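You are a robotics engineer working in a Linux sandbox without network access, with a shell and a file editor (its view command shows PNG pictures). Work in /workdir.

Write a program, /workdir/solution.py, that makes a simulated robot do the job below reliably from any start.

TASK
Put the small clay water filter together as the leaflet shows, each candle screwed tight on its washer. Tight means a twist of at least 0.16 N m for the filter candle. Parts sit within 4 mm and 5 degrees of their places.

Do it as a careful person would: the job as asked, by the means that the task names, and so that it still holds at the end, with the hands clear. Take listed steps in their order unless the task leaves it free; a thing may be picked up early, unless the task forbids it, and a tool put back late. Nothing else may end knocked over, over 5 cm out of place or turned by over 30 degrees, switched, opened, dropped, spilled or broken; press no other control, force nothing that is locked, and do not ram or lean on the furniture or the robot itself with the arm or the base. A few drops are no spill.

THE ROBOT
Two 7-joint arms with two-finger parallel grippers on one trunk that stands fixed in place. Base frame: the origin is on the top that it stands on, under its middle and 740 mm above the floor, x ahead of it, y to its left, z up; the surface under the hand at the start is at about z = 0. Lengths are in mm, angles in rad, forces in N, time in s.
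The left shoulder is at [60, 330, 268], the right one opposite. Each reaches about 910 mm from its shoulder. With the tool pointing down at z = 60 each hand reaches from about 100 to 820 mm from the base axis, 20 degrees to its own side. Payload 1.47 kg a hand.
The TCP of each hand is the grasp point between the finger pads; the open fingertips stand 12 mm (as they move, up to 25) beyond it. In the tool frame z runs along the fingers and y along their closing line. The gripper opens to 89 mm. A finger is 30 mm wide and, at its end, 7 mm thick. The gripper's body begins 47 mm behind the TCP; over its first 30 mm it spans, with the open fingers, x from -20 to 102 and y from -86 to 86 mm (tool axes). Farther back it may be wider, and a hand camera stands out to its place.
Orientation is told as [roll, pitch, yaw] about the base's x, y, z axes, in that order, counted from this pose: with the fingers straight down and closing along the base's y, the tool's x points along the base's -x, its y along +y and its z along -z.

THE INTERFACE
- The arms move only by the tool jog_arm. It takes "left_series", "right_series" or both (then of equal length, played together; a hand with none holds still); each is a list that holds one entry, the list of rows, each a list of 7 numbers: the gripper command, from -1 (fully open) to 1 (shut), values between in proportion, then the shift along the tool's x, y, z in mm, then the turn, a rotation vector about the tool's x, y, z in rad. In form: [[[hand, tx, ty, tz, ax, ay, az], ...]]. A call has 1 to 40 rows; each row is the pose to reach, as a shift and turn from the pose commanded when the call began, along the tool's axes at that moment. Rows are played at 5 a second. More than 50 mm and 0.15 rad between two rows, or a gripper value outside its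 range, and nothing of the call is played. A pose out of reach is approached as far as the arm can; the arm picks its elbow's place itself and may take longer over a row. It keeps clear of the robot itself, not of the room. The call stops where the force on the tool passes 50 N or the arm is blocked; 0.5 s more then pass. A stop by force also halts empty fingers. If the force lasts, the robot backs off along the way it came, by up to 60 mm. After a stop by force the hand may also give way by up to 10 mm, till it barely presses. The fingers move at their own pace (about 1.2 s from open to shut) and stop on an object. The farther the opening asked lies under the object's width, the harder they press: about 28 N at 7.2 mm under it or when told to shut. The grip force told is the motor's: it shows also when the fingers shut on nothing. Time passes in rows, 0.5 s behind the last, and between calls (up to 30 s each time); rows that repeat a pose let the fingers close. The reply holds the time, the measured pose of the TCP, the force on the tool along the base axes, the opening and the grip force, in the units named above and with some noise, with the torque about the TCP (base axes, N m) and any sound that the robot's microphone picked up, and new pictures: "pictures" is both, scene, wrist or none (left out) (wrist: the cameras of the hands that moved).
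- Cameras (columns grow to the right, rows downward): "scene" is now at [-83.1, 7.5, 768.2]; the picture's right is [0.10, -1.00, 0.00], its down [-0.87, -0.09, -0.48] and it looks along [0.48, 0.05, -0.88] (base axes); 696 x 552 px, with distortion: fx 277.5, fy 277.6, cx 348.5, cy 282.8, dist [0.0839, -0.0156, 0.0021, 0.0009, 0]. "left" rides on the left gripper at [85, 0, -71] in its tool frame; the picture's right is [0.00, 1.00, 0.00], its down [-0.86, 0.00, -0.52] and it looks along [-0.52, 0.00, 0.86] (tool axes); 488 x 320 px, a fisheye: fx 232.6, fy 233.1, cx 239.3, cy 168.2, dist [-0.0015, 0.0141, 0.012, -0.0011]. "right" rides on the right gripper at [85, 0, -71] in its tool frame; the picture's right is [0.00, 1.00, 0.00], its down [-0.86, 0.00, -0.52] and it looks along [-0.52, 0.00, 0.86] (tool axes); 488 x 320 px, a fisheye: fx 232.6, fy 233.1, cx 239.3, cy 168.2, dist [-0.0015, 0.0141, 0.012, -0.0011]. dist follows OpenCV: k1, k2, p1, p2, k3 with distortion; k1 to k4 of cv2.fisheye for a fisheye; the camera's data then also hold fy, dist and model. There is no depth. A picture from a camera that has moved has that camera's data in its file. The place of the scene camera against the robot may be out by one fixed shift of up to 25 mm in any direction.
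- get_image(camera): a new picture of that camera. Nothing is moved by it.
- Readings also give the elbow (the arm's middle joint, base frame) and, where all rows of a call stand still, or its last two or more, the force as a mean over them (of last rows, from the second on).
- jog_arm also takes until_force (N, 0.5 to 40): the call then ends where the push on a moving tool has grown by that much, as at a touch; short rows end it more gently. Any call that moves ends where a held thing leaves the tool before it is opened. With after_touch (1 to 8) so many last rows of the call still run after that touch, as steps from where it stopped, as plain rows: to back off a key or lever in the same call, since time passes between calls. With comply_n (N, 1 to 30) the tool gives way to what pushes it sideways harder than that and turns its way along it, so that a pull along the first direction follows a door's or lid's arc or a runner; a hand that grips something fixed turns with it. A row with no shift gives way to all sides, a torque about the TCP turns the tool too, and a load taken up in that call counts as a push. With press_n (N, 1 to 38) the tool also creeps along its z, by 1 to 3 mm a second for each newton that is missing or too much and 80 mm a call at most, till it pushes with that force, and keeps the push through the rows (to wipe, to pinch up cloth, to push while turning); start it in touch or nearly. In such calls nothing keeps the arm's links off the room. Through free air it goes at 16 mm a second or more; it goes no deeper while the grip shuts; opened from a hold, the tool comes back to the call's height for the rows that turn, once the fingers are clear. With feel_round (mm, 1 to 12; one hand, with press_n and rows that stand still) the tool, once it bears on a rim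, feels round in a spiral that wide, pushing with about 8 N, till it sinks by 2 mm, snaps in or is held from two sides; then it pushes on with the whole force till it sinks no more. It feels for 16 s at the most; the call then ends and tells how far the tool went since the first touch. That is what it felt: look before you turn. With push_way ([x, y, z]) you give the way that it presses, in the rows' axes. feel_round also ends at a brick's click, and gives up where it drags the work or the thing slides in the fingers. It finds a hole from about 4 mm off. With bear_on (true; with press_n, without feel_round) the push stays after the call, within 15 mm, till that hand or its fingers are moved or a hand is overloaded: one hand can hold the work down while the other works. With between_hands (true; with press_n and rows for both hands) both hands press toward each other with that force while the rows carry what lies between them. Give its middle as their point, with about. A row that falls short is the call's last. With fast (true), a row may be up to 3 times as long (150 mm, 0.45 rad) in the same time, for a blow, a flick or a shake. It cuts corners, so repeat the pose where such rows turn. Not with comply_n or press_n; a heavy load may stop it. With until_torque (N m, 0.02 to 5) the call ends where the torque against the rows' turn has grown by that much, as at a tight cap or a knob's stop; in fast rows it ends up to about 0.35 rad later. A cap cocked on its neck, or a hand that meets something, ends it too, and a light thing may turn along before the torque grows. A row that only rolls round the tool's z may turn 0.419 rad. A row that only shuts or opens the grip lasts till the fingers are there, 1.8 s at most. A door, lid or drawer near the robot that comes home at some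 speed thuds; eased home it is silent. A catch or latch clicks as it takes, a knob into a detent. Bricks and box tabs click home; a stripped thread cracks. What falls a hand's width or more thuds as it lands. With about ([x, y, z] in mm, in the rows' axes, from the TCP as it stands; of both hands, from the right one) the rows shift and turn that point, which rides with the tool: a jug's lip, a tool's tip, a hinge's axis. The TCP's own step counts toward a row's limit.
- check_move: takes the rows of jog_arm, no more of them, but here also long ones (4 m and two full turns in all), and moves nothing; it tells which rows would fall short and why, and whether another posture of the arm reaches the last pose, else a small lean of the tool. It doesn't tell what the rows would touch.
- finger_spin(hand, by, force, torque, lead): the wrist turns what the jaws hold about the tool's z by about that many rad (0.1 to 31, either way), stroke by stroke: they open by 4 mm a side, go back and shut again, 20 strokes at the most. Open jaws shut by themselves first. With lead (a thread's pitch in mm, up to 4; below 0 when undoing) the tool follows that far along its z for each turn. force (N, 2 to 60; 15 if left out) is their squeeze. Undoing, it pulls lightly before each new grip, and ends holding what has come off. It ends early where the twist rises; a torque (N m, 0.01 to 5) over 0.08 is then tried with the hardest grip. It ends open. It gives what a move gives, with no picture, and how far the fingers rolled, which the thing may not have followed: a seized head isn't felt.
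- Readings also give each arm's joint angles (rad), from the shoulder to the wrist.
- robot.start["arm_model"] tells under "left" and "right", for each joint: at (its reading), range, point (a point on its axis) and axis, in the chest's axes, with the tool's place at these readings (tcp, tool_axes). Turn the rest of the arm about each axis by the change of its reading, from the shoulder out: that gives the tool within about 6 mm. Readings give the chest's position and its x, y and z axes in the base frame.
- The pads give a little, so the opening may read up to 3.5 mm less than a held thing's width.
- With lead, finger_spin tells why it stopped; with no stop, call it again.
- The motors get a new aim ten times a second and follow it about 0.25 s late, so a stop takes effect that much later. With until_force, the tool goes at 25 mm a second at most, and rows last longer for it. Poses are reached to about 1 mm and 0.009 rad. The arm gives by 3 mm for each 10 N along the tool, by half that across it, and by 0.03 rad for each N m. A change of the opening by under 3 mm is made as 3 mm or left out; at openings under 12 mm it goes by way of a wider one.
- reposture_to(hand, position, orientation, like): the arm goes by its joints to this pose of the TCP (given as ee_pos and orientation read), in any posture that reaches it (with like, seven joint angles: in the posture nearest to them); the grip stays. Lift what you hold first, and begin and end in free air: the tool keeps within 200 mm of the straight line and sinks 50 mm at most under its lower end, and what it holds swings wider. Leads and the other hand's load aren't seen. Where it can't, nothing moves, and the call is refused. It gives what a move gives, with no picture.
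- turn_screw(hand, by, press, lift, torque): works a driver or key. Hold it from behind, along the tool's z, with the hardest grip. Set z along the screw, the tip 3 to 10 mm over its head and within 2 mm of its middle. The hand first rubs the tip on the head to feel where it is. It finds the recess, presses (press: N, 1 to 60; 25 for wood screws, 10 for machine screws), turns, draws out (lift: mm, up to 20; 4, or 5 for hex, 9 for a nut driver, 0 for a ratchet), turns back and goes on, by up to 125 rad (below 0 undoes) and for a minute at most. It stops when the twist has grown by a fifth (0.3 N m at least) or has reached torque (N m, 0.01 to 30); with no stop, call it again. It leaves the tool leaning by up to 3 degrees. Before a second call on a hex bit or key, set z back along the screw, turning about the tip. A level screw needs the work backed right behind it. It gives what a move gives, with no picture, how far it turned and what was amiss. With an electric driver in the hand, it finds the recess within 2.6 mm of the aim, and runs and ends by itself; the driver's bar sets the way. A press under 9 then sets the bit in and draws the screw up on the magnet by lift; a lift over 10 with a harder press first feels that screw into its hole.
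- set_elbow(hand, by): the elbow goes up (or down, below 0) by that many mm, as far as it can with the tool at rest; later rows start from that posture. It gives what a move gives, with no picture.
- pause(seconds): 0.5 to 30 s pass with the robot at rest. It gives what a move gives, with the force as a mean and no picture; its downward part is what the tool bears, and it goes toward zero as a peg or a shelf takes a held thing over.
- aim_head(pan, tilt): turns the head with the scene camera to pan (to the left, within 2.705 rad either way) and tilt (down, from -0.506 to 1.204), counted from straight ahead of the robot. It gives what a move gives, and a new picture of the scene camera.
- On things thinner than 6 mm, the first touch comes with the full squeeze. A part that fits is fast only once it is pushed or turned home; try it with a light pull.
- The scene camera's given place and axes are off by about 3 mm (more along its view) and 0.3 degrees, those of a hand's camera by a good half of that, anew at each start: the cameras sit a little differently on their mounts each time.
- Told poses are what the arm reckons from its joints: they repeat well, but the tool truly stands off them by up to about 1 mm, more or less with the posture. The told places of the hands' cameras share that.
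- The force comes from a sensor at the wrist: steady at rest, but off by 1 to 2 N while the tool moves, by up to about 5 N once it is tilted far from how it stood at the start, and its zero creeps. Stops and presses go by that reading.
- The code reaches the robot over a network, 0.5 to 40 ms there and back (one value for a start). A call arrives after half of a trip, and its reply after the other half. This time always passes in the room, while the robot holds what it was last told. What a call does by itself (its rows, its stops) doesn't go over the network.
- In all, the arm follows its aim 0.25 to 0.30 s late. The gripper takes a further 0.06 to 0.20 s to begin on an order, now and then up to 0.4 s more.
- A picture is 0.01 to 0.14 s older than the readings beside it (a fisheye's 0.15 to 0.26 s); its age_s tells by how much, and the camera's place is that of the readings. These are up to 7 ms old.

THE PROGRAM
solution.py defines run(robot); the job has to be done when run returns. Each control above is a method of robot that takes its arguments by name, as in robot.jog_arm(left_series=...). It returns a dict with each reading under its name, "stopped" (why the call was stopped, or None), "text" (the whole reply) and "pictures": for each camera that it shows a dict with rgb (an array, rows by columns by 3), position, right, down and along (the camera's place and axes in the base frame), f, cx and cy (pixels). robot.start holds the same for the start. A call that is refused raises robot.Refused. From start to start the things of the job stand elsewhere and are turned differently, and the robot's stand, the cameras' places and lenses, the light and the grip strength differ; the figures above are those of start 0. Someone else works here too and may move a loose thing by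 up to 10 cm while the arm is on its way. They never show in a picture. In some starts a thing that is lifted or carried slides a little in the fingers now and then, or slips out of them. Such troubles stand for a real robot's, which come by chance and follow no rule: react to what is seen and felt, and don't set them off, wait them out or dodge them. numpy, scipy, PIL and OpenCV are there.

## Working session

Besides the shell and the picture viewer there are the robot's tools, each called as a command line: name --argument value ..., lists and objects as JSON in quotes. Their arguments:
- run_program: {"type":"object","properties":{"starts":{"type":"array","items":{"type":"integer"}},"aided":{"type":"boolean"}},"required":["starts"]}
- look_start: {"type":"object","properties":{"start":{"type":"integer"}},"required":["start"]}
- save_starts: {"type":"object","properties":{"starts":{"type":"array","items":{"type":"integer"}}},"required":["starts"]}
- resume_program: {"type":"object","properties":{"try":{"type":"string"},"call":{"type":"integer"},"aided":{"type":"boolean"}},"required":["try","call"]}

Start 0 reads:
time_s: 0.0
left_ee_pos: [379.0, 95.9, 360.7]
left_orientation: [0.002, -0.001, -0.002]
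left_contact_force: [0.0, 0.0, 0.0]
left_moment: [0.0, 0.0, 0.0]
left_gripper_width: 88.9
left_grasp_force: 0.0
left_joint angles: [0.867, -0.279, -0.195, 1.943, -0.058, 1.473, -2.457]
left_elbow: [47.2, 361.1, 564.1]
right_ee_pos: [364.0, -145.0, 395.4]
right_orientation: [0.0, 0.0, 0.0]
right_contact_force: [0.0, 0.0, 0.0]
right_moment: [0.0, 0.0, 0.0]
right_gripper_width: 88.9
right_grasp_force: 0.0
right_joint angles: [1.089, -0.429, -0.401, 1.937, -0.164, 1.604, -2.424]
right_elbow: [41.8, -408.9, 554.8]
chest position: [0.1, 0.0, 267.8]
chest axes: [[1.0, 0.0002, 0.0], [-0.0002, 1.0, 0.0], [0.0, 0.0, 1.0]]
head pan, tilt: [0.098, 1.07]
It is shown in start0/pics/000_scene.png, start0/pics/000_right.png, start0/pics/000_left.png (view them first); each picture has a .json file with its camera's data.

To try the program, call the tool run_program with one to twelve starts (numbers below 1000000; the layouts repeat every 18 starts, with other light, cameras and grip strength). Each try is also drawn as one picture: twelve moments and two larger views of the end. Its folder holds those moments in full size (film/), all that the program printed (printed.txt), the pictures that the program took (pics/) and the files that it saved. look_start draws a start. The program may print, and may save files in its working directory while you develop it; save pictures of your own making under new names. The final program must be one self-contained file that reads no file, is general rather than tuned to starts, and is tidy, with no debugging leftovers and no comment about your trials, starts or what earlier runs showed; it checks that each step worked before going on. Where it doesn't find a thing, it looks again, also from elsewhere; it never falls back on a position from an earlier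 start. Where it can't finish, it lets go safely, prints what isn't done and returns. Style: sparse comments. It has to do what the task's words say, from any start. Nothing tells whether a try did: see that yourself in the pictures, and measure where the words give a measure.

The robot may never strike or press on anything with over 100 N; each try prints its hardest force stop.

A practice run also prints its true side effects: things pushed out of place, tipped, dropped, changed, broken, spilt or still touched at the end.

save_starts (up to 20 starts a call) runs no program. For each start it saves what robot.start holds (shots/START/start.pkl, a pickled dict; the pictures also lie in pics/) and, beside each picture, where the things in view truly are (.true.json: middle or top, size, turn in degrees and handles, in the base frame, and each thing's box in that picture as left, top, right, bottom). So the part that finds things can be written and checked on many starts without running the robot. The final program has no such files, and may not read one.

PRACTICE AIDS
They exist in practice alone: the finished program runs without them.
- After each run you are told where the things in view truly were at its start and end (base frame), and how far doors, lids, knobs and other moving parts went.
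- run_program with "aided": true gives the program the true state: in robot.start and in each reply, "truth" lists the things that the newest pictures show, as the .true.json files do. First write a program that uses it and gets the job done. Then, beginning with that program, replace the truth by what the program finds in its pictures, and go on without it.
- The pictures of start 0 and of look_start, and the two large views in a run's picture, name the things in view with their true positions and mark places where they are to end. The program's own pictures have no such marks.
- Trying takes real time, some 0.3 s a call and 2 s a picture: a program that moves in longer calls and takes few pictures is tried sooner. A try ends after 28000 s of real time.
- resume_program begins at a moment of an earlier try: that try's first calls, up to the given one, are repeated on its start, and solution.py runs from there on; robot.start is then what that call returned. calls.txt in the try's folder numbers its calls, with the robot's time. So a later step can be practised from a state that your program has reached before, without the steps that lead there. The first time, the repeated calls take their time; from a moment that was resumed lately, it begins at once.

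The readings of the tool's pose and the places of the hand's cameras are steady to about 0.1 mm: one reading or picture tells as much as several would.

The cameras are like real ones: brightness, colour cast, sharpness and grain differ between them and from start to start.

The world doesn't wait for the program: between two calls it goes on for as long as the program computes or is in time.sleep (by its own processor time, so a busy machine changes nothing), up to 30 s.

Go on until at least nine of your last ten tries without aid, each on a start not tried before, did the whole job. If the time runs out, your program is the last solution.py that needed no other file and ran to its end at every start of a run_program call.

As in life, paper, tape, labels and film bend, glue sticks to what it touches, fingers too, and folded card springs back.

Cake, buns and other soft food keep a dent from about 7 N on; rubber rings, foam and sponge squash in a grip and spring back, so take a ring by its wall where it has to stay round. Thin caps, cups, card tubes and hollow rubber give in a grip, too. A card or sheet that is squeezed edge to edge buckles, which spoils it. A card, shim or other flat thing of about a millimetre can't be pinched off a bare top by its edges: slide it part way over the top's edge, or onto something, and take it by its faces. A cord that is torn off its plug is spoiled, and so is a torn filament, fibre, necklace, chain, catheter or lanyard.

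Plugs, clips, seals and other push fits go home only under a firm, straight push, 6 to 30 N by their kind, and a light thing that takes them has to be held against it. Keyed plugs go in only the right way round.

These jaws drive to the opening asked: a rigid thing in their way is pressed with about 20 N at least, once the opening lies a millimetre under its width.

```bash
cd /workdir; ls -laR . | head -50; nproc; free -g; python3 -c "import cv2, scipy, numpy; print(cv2.__version__, scipy.__version__, numpy.__version__)"
```

```text
.:
total 16
drwxr-xr-x  4 agent agent 4096 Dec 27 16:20 .
drwxr-xr-x 22 root  root  4096 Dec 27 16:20 ..
drwxr-xr-x  2 agent agent 4096 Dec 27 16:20 pics
drwxr-xr-x  3 agent agent 4096 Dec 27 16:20 start0

./pics:
total 8
drwxr-xr-x 2 agent agent 4096 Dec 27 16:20 .
drwxr-xr-x 4 agent agent 4096 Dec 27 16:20 ..

./start0:
total 12
drwxr-xr-x 3 agent agent 4096 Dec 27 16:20 .
drwxr-xr-x 4 agent agent 4096 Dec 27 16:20 ..
drwxr-xr-x 2 agent agent 4096 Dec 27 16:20 pics

./start0/pics:
total 1248
drwxr-xr-x 2 agent agent   4096 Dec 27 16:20 .
drwxr-xr-x 3 agent agent   4096 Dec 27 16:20 ..
-rw-r--r-- 1 agent agent    266 Jan  1  1970 000_left.json
-rw-r--r-- 1 agent agent 290839 Jan  1  1970 000_left.png
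-rw-r--r-- 1 agent agent    267 Jan  1  1970 000_right.json
-rw-r--r-- 1 agent agent 301764 Jan  1  1970 000_right.png
-rw-r--r-- 1 agent agent    270 Jan  1  1970 000_scene.json
-rw-r--r-- 1 agent agent 655987 Jan  1  1970 000_scene.png
2
               total        used        free      shared  buff/cache   available
Mem:               3           0           3           0           0           3
Swap:              0           0           0
4.12.0 1.16.1 2.3.5
```

View /workdir/start0/pics/000_scene.png

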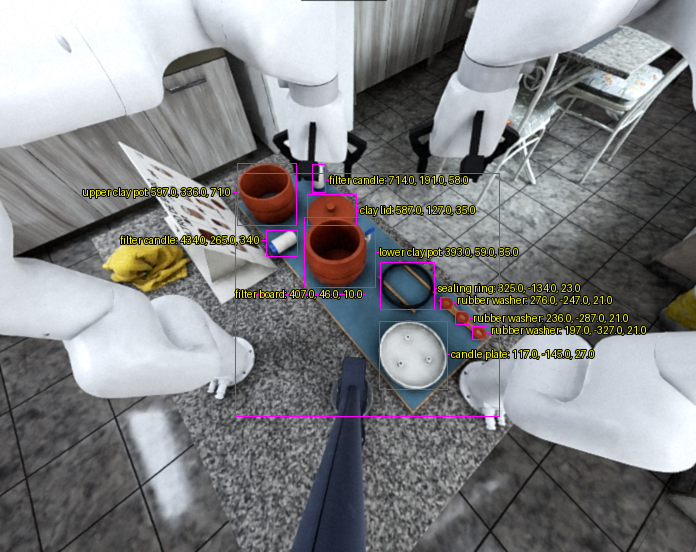

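View /workdir/start0/pics/000_right.png

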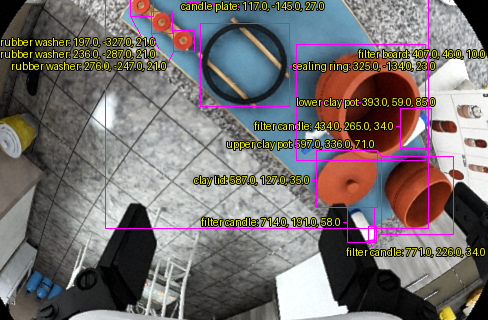

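View /workdir/start0/pics/000_left.png

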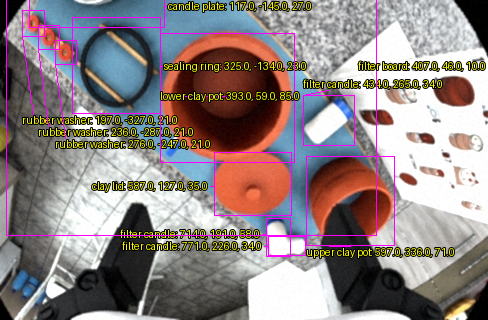

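save_starts --starts '[0,1,2,3,4,5,6,7,8,9,10,11,12,13,14,15,16,17]'

```text
shots/0: start.pkl, pics/000_scene.true.json, pics/000_right.true.json, pics/000_left.true.json
shots/1: start.pkl, pics/000_scene.true.json, pics/000_right.true.json, pics/000_left.true.json
shots/2: start.pkl, pics/000_scene.true.json, pics/000_right.true.json, pics/000_left.true.json
shots/3: start.pkl, pics/000_scene.true.json, pics/000_right.true.json, pics/000_left.true.json
shots/4: start.pkl, pics/000_scene.true.json, pics/000_right.true.json, pics/000_left.true.json
shots/5: start.pkl, pics/000_scene.true.json, pics/000_right.true.json, pics/000_left.true.json
shots/6: start.pkl, pics/000_scene.true.json, pics/000_right.true.json, pics/000_left.true.json
shots/7: start.pkl, pics/000_scene.true.json, pics/000_right.true.json, pics/000_left.true.json
shots/8: start.pkl, pics/000_scene.true.json, pics/000_right.true.json, pics/000_left.true.json
shots/9: start.pkl, pics/000_scene.true.json, pics/000_right.true.json, pics/000_left.true.json
shots/10: start.pkl, pics/000_scene.true.json, pics/000_right.true.json, pics/000_left.true.json
shots/11: start.pkl, pics/000_scene.true.json, pics/000_right.true.json, pics/000_left.true.json
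shots/12: start.pkl, pics/000_scene.true.json, pics/000_right.true.json, pics/000_left.true.json
shots/13: start.pkl, pics/000_scene.true.json, pics/000_right.true.json, pics/000_left.true.json
shots/14: start.pkl, pics/000_scene.true.json, pics/000_right.true.json, pics/000_left.true.json
shots/15: start.pkl, pics/000_scene.true.json, pics/000_right.true.json, pics/000_left.true.json
shots/16: start.pkl, pics/000_scene.true.json, pics/000_right.true.json, pics/000_left.true.json
shots/17: start.pkl, pics/000_scene.true.json, pics/000_right.true.json, pics/000_left.true.json
```

```bash
cd /workdir; cat start0/pics/*.json; ls -R shots | head -30
```

```text
{"position": [294.2, 95.2, 431.2], "right": [0.0009, 1.0, 0.0029], "down": [0.8552, -0.0022, 0.5183], "along": [0.5183, 0.002, -0.8552], "f": 232.6, "cx": 239.3, "cy": 168.2, "fy": 233.1, "dist": [-0.0015, 0.0141, 0.012, -0.0011], "model": "fisheye", "age_s": 0.229}{"position": [278.8, -146.2, 465.9], "right": [-0.0, 1.0, 0.0005], "down": [0.8559, -0.0002, 0.5171], "along": [0.5171, 0.0005, -0.8559], "f": 232.6, "cx": 239.3, "cy": 168.2, "fy": 233.1, "dist": [-0.0015, 0.0141, 0.012, -0.0011], "model": "fisheye", "age_s": 0.188}{"position": [-83.1, 7.5, 768.2], "right": [0.0971, -0.9953, 0.0], "down": [-0.8726, -0.0852, -0.481], "along": [0.4787, 0.0467, -0.8767], "f": 277.5, "cx": 348.5, "cy": 282.8, "fy": 277.6, "dist": [0.0839, -0.0156, 0.0021, 0.0009, 0], "model": "radial", "age_s": 0.022}shots:
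0
1
10
11
12
13
14
15
16
17
2
3
4
5
6
7
8
9

shots/0:
pics
start.pkl

shots/0/pics:
000_left.json
000_left.png
000_left.true.json
000_right.json
000_right.png
```

```bash
cd /workdir; cat shots/0/pics/000_scene.true.json; echo; python3 -c "
import pickle
d=pickle.load(open('shots/0/start.pkl','rb'))
for k,v in d.items():
    if k=='pictures':
        for c,p in v.items(): print(c,{a:(b if a!='rgb' else b.shape) for a,b in p.items()})
    else: print(k,':',v)
"
```

```text
{"time_s": 0.0, "things": [{"name": "candle plate", "centre": [117.0, -145.0, 27.0], "size": [168.0, 168.0, 30.0], "yaw": 45.0, "tilt": 0, "foot_top_z": [12.0, 42.0], "box": [379, 321, 447, 389]}, {"name": "rubber washer", "centre": [197.0, -327.0, 21.0], "size": [36.0, 34.0, 4.0], "yaw": 45.0, "tilt": 0, "foot_top_z": [19.0, 23.0], "box": [472, 326, 487, 339]}, {"name": "rubber washer", "centre": [236.0, -287.0, 21.0], "size": [36.0, 34.0, 4.0], "yaw": 45.0, "tilt": 0, "foot_top_z": [19.0, 23.0], "box": [455, 311, 469, 324]}, {"name": "rubber washer", "centre": [276.0, -247.0, 21.0], "size": [36.0, 34.0, 4.0], "yaw": 45.0, "tilt": 0, "foot_top_z": [19.0, 23.0], "box": [440, 297, 453, 309]}, {"name": "sealing ring", "centre": [325.0, -134.0, 23.0], "size": [159.0, 159.0, 5.0], "yaw": 45.0, "tilt": 0, "foot_top_z": [20.0, 25.0], "box": [380, 262, 434, 309]}, {"name": "upper clay pot", "centre": [597.0, 336.0, 71.0], "size": [172.0, 172.0, 118.0], "yaw": 45.0, "tilt": 0, "foot_top_z": [12.0, 130.0], "box": [237, 163, 296, 225]}, {"name": "clay lid", "centre": [587.0, 127.0, 35.0], "size": [168.0, 168.0, 46.0], "yaw": 45.0, "tilt": 0, "foot_top_z": [12.0, 58.0], "box": [307, 194, 356, 225]}, {"name": "filter candle", "centre": [771.0, 226.0, 34.0], "size": [45.0, 44.0, 91.0], "yaw": 167.0, "tilt": 90, "foot_top_z":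 [12.0, 56.0]}, {"name": "filter candle", "centre": [714.0, 191.0, 58.0], "size": [45.0, 44.0, 91.0], "yaw": 45.0, "tilt": 0, "foot_top_z": [12.0, 103.0], "box": [312, 164, 325, 192]}, {"name": "filter candle", "centre": [434.0, 265.0, 34.0], "size": [45.0, 44.0, 91.0], "yaw": 45.0, "tilt": 90, "foot_top_z": [12.0, 56.0], "box": [266, 230, 297, 256]}, {"name": "lower clay pot", "centre": [393.0, 59.0, 85.0], "size": [176.0, 238.0, 145.0], "yaw": 45.0, "tilt": 0, "foot_top_z": [12.0, 157.0], "box": [304, 217, 375, 287]}, {"name": "filter board", "centre": [407.0, 46.0, 10.0], "size": [880.0, 330.0, 20.0], "yaw": 45.0, "tilt": 0, "foot_top_z": [0.0, 20.0], "box": [235, 173, 499, 416]}]}
stopped : None
text : time_s: 0.0
left_ee_pos: [379.0, 95.9, 360.7]
left_orientation: [0.002, -0.001, -0.002]
left_contact_force: [0.0, 0.0, 0.0]
left_moment: [0.0, 0.0, 0.0]
left_gripper_width: 88.9
left_grasp_force: 0.0
left_joint angles: [0.867, -0.279, -0.195, 1.943, -0.058, 1.473, -2.457]
left_elbow: [47.2, 361.1, 564.1]
right_ee_pos: [364.0, -145.0, 395.4]
right_orientation: [0.0, 0.0, 0.0]
right_contact_force: [0.0, 0.0, 0.0]
right_moment: [0.0, 0.0, 0.0]
right_gripper_width: 88.9
right_grasp_force: 0.0
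right_joint angles: [1.089, -0.429, -0.401, 1.937, -0.164, 1.604, -2.424]
right_elbow: [41.8, -408.9, 554.8]
chest position: [0.1, 0.0, 267.8]
chest axes: [[1.0, 0.0002, 0.0], [-0.0002, 1.0, 0.0], [0.0, 0.0, 1.0]]
head pan, tilt: [0.098, 1.07]
time_s : 0.0
left_ee_pos : [379.0, 95.9, 360.7]
left_orientation : [0.002, -0.001, -0.002]
left_contact_force : [0.0, 0.0, 0.0]
left_moment : [0.0, 0.0, 0.0]
left_gripper_width : 88.9
left_grasp_force : 0.0
left_joint angles : [0.867, -0.279, -0.195, 1.943, -0.058, 1.473, -2.457]
left_elbow : [47.2, 361.1, 564.1]
right_ee_pos : [364.0, -145.0, 395.4]
right_orientation : [0.0, 0.0, 0.0]
right_contact_force : [0.0, 0.0, 0.0]
right_moment : [0.0, 0.0, 0.0]
right_gripper_width : 88.9
right_grasp_force : 0.0
right_joint angles : [1.089, -0.429, -0.401, 1.937, -0.164, 1.604, -2.424]
right_elbow : [41.8, -408.9, 554.8]
chest position : [0.1, 0.0, 267.8]
chest axes : [[1.0, 0.0002, 0.0], [-0.0002, 1.0, 0.0], [0.0, 0.0, 1.0]]
head pan, tilt : [0.098, 1.07]
scene {'position': array([-83.1,   7.5, 768.2]), 'right': array([ 0.0971, -0.9953,  0.    ]), 'down': array([-0.8726, -0.0852, -0.481 ]), 'along': array([ 0.4787,  0.0467, -0.8767]), 'f': 277.5, 'cx': 348.5, 'cy': 282.8, 'fy': 277.6, 'dist': array([ 0.0839, -0.0156,  0.0021,  0.0009,  0.    ]), 'model': 'radial', 'age_s': 0.022, 'rgb': (552, 696, 3)}
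right {'position': array([ 278.8, -146.2,  465.9]), 'right': array([-0.e+00,  1.e+00,  5.e-04]), 'down': array([ 8.559e-01, -2.000e-04,  5.171e-01]), 'along': array([ 5.171e-01,  5.000e-04, -8.559e-01]), 'f': 232.6, 'cx': 239.3, 'cy': 168.2, 'fy': 233.1, 'dist': array([-0.0015,  0.0141,  0.012 , -0.0011]), 'model': 'fisheye', 'age_s': 0.188, 'rgb': (320, 488, 3)}
left {'position': array([294.2,  95.2, 431.2]), 'right': array([9.0e-04, 1.0e+00, 2.9e-03]), 'down': array([ 0.8552, -0.0022,  0.5183]), 'along': array([ 0.5183,  0.002 , -0.8552]), 'f': 232.6, 'cx': 239.3, 'cy': 168.2, 'fy': 233.1, 'dist': array([-0.0015,  0.0141,  0.012 , -0.0011]), 'model': 'fisheye', 'age_s': 0.229, 'rgb': (320, 488, 3)}
arm_model : {'left': {'at': [0.86778, -0.27995, -0.19565, 1.94325, -0.0569, 1.47376, -2.45777], 'range': [[-3.05433, 3.05433], [-2.02458, 2.05949], [-3.05433, 3.05433], [-0.05236, 3.15905], [-3.05433, 3.05433], [-1.65806, 3.10669], [-3.05433, 3.05433]], 'point': [[60.0, 330.0, 0.0], [60.0, 330.0, 0.0], [7.7, 391.8, 281.6], [47.4, 360.6, 295.9], [319.9, 143.5, 339.6], [319.9, 143.5, 339.6], [378.9, 95.6, 242.5]], 'axis': [[0.0, 0.0, -1.0], [0.7629, 0.6465, 0.0], [0.1786, -0.2108, -0.9611], [0.6276, 0.7767, -0.0537], [-0.7708, 0.6296, 0.0973], [0.6328, 0.7743, 0.0029], [-0.0015, -0.0025, 1.0]], 'slides': [False, False, False, False, False, False, False], 'tcp': [379.1, 96.0, 92.7], 'tool_axes': [[-1.0, 0.0014, -0.0015], [0.0014, 1.0, 0.0025], [0.0015, 0.0025, -1.0]]}, 'right': {'at': [1.08996, -0.42987, -0.40108, 1.93679, -0.16371, 1.60396, -2.42479], 'range': [[-3.05433, 3.05433], [-2.02458, 2.05949], [-3.05433, 3.05433], [-0.05236, 3.15905], [-3.05433, 3.05433], [-1.65806, 3.10669], [-3.05433, 3.05433]], 'point': [[60.0, -330.0, 0.0], [60.0, -330.0, 0.0], [3.5, -438.3, 266.4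], [42.0, -408.8, 286.5], [306.5, -195.2, 374.3], [306.5, -195.2, 374.3], [363.8, -145.3, 277.3]], 'axis': [[0.0, 0.0, 1.0], [-0.8866, 0.4626, 0.0], [-0.1928, -0.3696, 0.909], [-0.6521, 0.7405, 0.1627], [0.7537, 0.6564, 0.033], [-0.6568, 0.7541, -0.0001], [0.0, -0.0001, -1.0]], 'slides': [False, False, False, False, False, False, False], 'tcp': [363.8, -145.3, 127.5], 'tool_axes': [[-1.0, 0.0003, 0.0], [0.0003, 1.0, -0.0001], [0.0, -0.0001, -1.0]]}}
```

```bash
cd /workdir; mkdir -p tmp; python3 -c "
from PIL import Image
for g in range(3):
    W=Image.new('RGB',(696*3,552*2))
    for i in range(6):
        im=Image.open(f'shots/{g*6+i}/pics/000_scene.png')
        W.paste(im,((i%3)*696,(i//3)*552))
    W.save(f'tmp/m{g}.png')
"
```

```text
(no output)
```

View /workdir/tmp/m0.png

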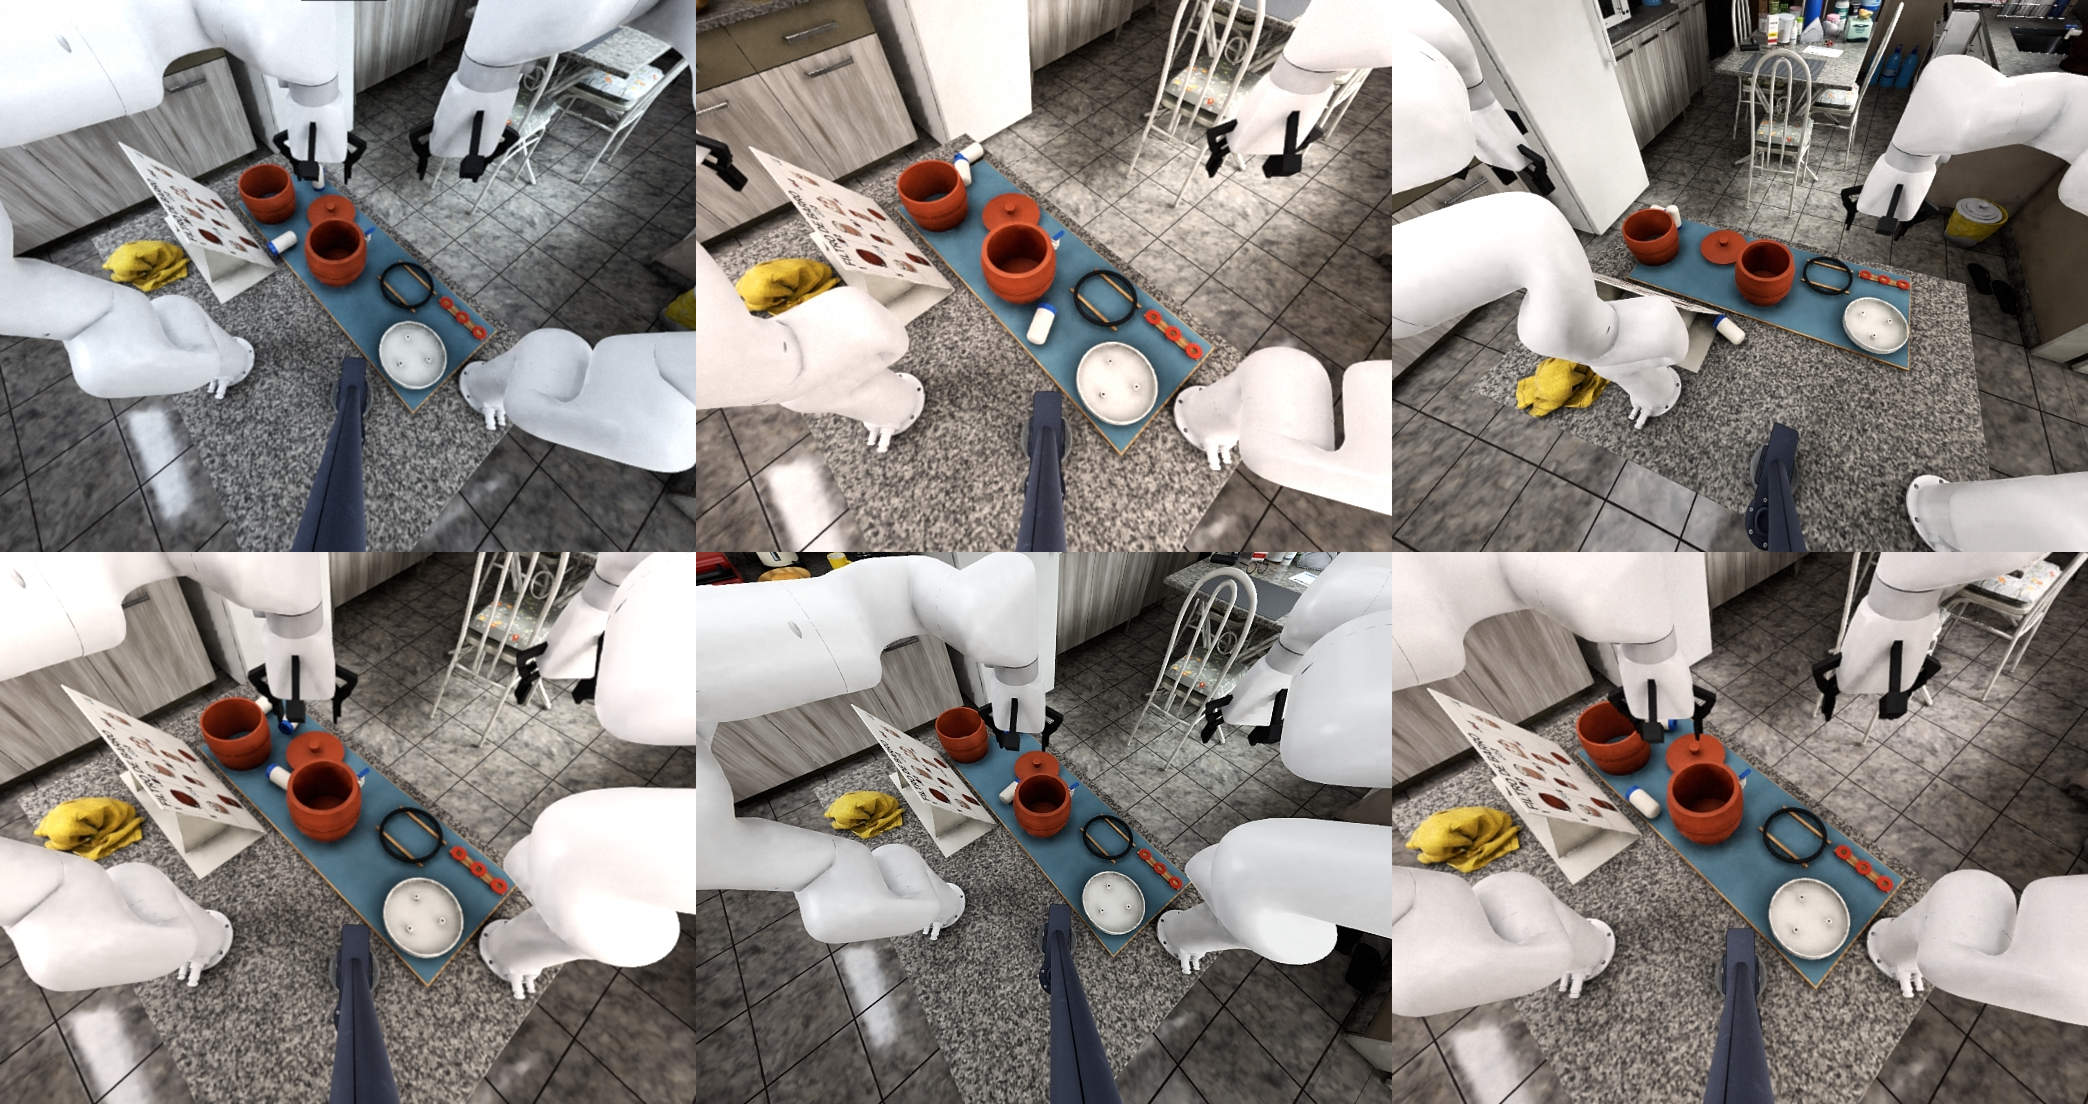

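View /workdir/tmp/m1.png

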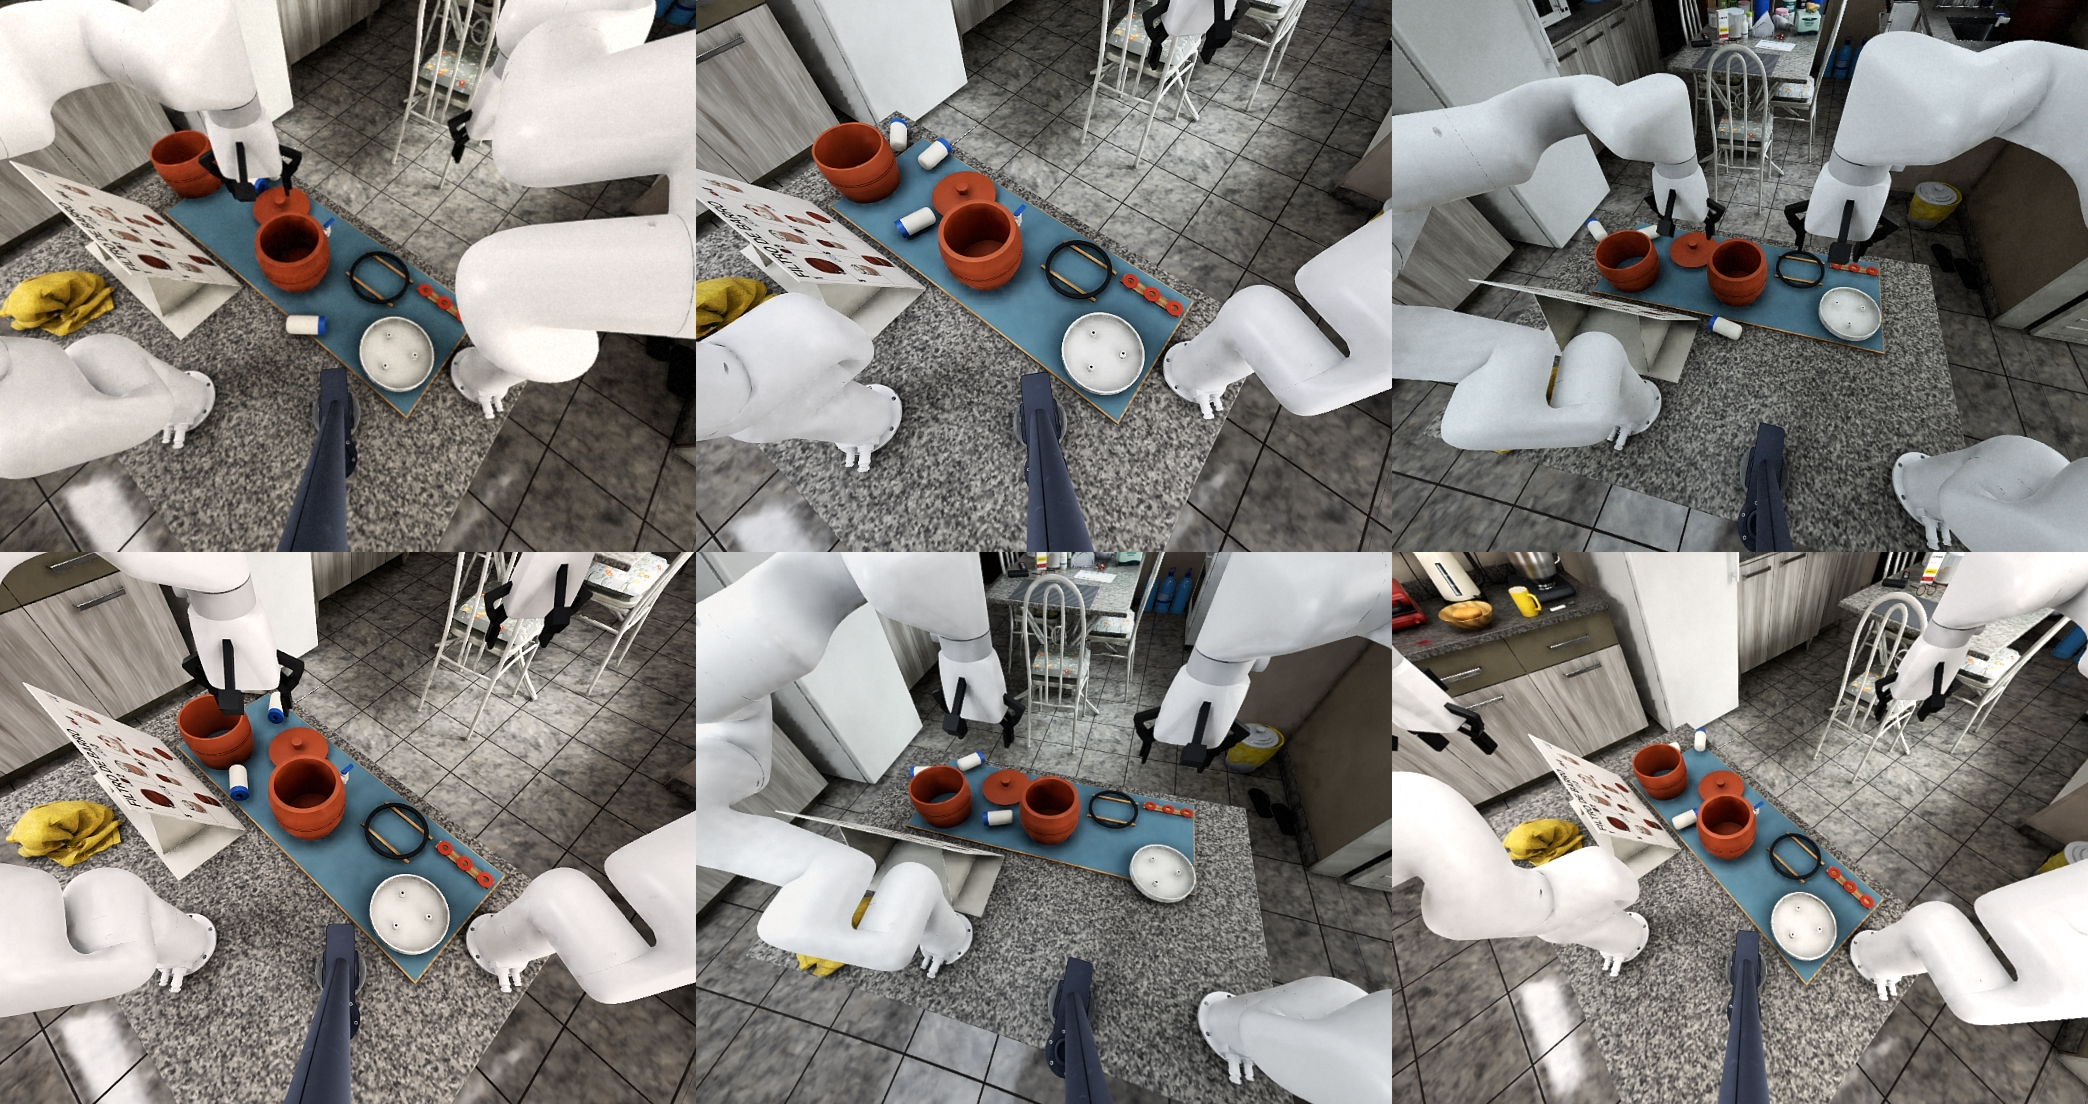

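View /workdir/tmp/m2.png

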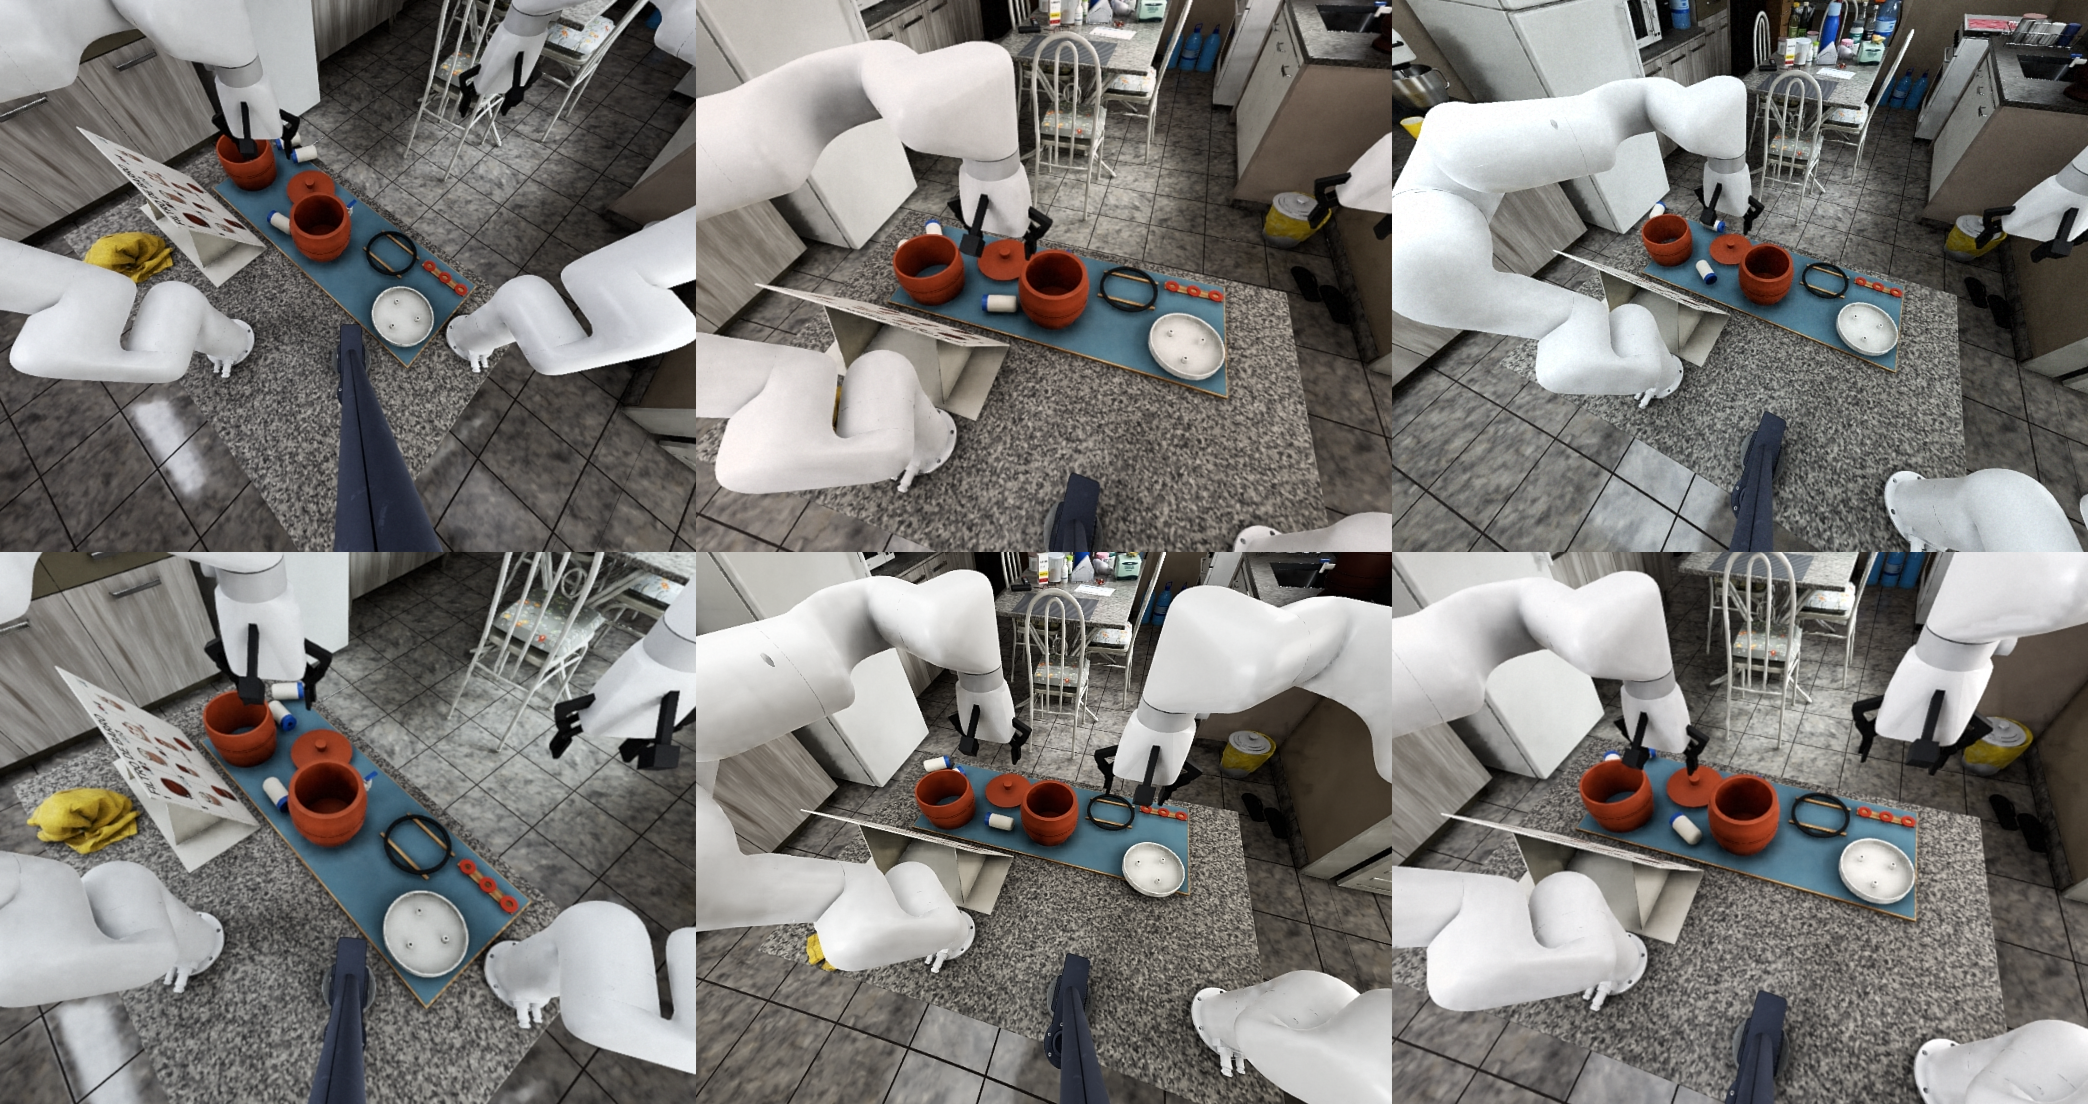

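```bash
cd /workdir; cat > tmp/tr.py <<'E'
import json,pickle,sys
def truth(s):
    T={}
    for c in ['scene','left','right']:
        for t in json.load(open(f'/workdir/shots/{s}/pics/000_{c}.true.json'))['things']:
            T[(t['name'],tuple(t['centre']))]=t
    return list(T.values())
if __name__=='__main__':
  for s in range(18):
    d=pickle.load(open(f'/workdir/shots/{s}/start.pkl','rb'))
    print('==',s,d['left_ee_pos'],d['right_ee_pos'],d['chest position'])
    for t in sorted(truth(s),key=lambda t:t['name']):
        print('  ',t['name'],[int(v) for v in t['centre']],[int(v) for v in t['size']],int(t['yaw']),t['tilt'],[int(v) for v in t['foot_top_z']], {k:v for k,v in t.items() if k not in('name','centre','size','yaw','tilt','foot_top_z','box')} or '')
E
python3 tmp/tr.py | head -100
```

```text
== 0 [379.0, 95.9, 360.7] [364.0, -145.0, 395.4] [0.1, 0.0, 267.8]
   candle plate [117, -145, 27] [168, 168, 30] 45 0 [12, 42] 
   clay lid [587, 127, 35] [168, 168, 46] 45 0 [12, 58] 
   filter board [407, 46, 10] [880, 330, 20] 45 0 [0, 20] 
   filter candle [771, 226, 34] [45, 44, 91] 167 90 [12, 56] 
   filter candle [714, 191, 58] [45, 44, 91] 45 0 [12, 103] 
   filter candle [434, 265, 34] [45, 44, 91] 45 90 [12, 56] 
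   lower clay pot [393, 59, 85] [176, 238, 145] 45 0 [12, 157] 
   rubber washer [197, -327, 21] [36, 34, 4] 45 0 [19, 23] 
   rubber washer [236, -287, 21] [36, 34, 4] 45 0 [19, 23] 
   rubber washer [276, -247, 21] [36, 34, 4] 45 0 [19, 23] 
   sealing ring [325, -134, 23] [159, 159, 5] 45 0 [20, 25] 
   upper clay pot [597, 336, 71] [172, 172, 118] 45 0 [12, 130] 
== 1 [360.7, 594.3, 334.4] [434.0, -330.2, 334.0] [-0.2, 0.1, 268.0]
   candle plate [117, -145, 27] [168, 168, 30] 45 0 [12, 42] 
   clay lid [587, 127, 35] [168, 168, 46] 45 0 [12, 58] 
   filter candle [740, 291, 34] [45, 44, 91] -76 90 [12, 56] 
   filter candle [835, 286, 22] [45, 44, 91] 50 90 [0, 44] 
   filter candle [240, 22, 34] [45, 44, 91] -107 90 [12, 56] 
   filter leaflet [421, 469, 133] [420, 193, 265] 45 0 [0, 265] 
   rubber washer [197, -327, 21] [36, 34, 4] 45 0 [19, 23] 
   rubber washer [236, -287, 21] [36, 34, 4] 45 0 [19, 23] 
   rubber washer [276, -247, 21] [36, 34, 4] 45 0 [19, 23] 
   sealing ring [325, -134, 23] [159, 159, 5] 45 0 [20, 25] 
   upper clay pot [598, 336, 71] [172, 172, 118] 45 0 [12, 130] Traceback (most recent call last):
  File "/workdir/tmp/tr.py", line 13, in <module>
    print('  ',t['name'],[int(v) for v in t['centre']],[int(v) for v in t['size']],int(t['yaw']),t['tilt'],[int(v) for v in t['foot_top_z']], {k:v for k,v in t.items() if k not in('name','centre','size','yaw','tilt','foot_top_z','box')} or '')
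                                                                        ~^^^^^^^^
KeyError: 'size'
```

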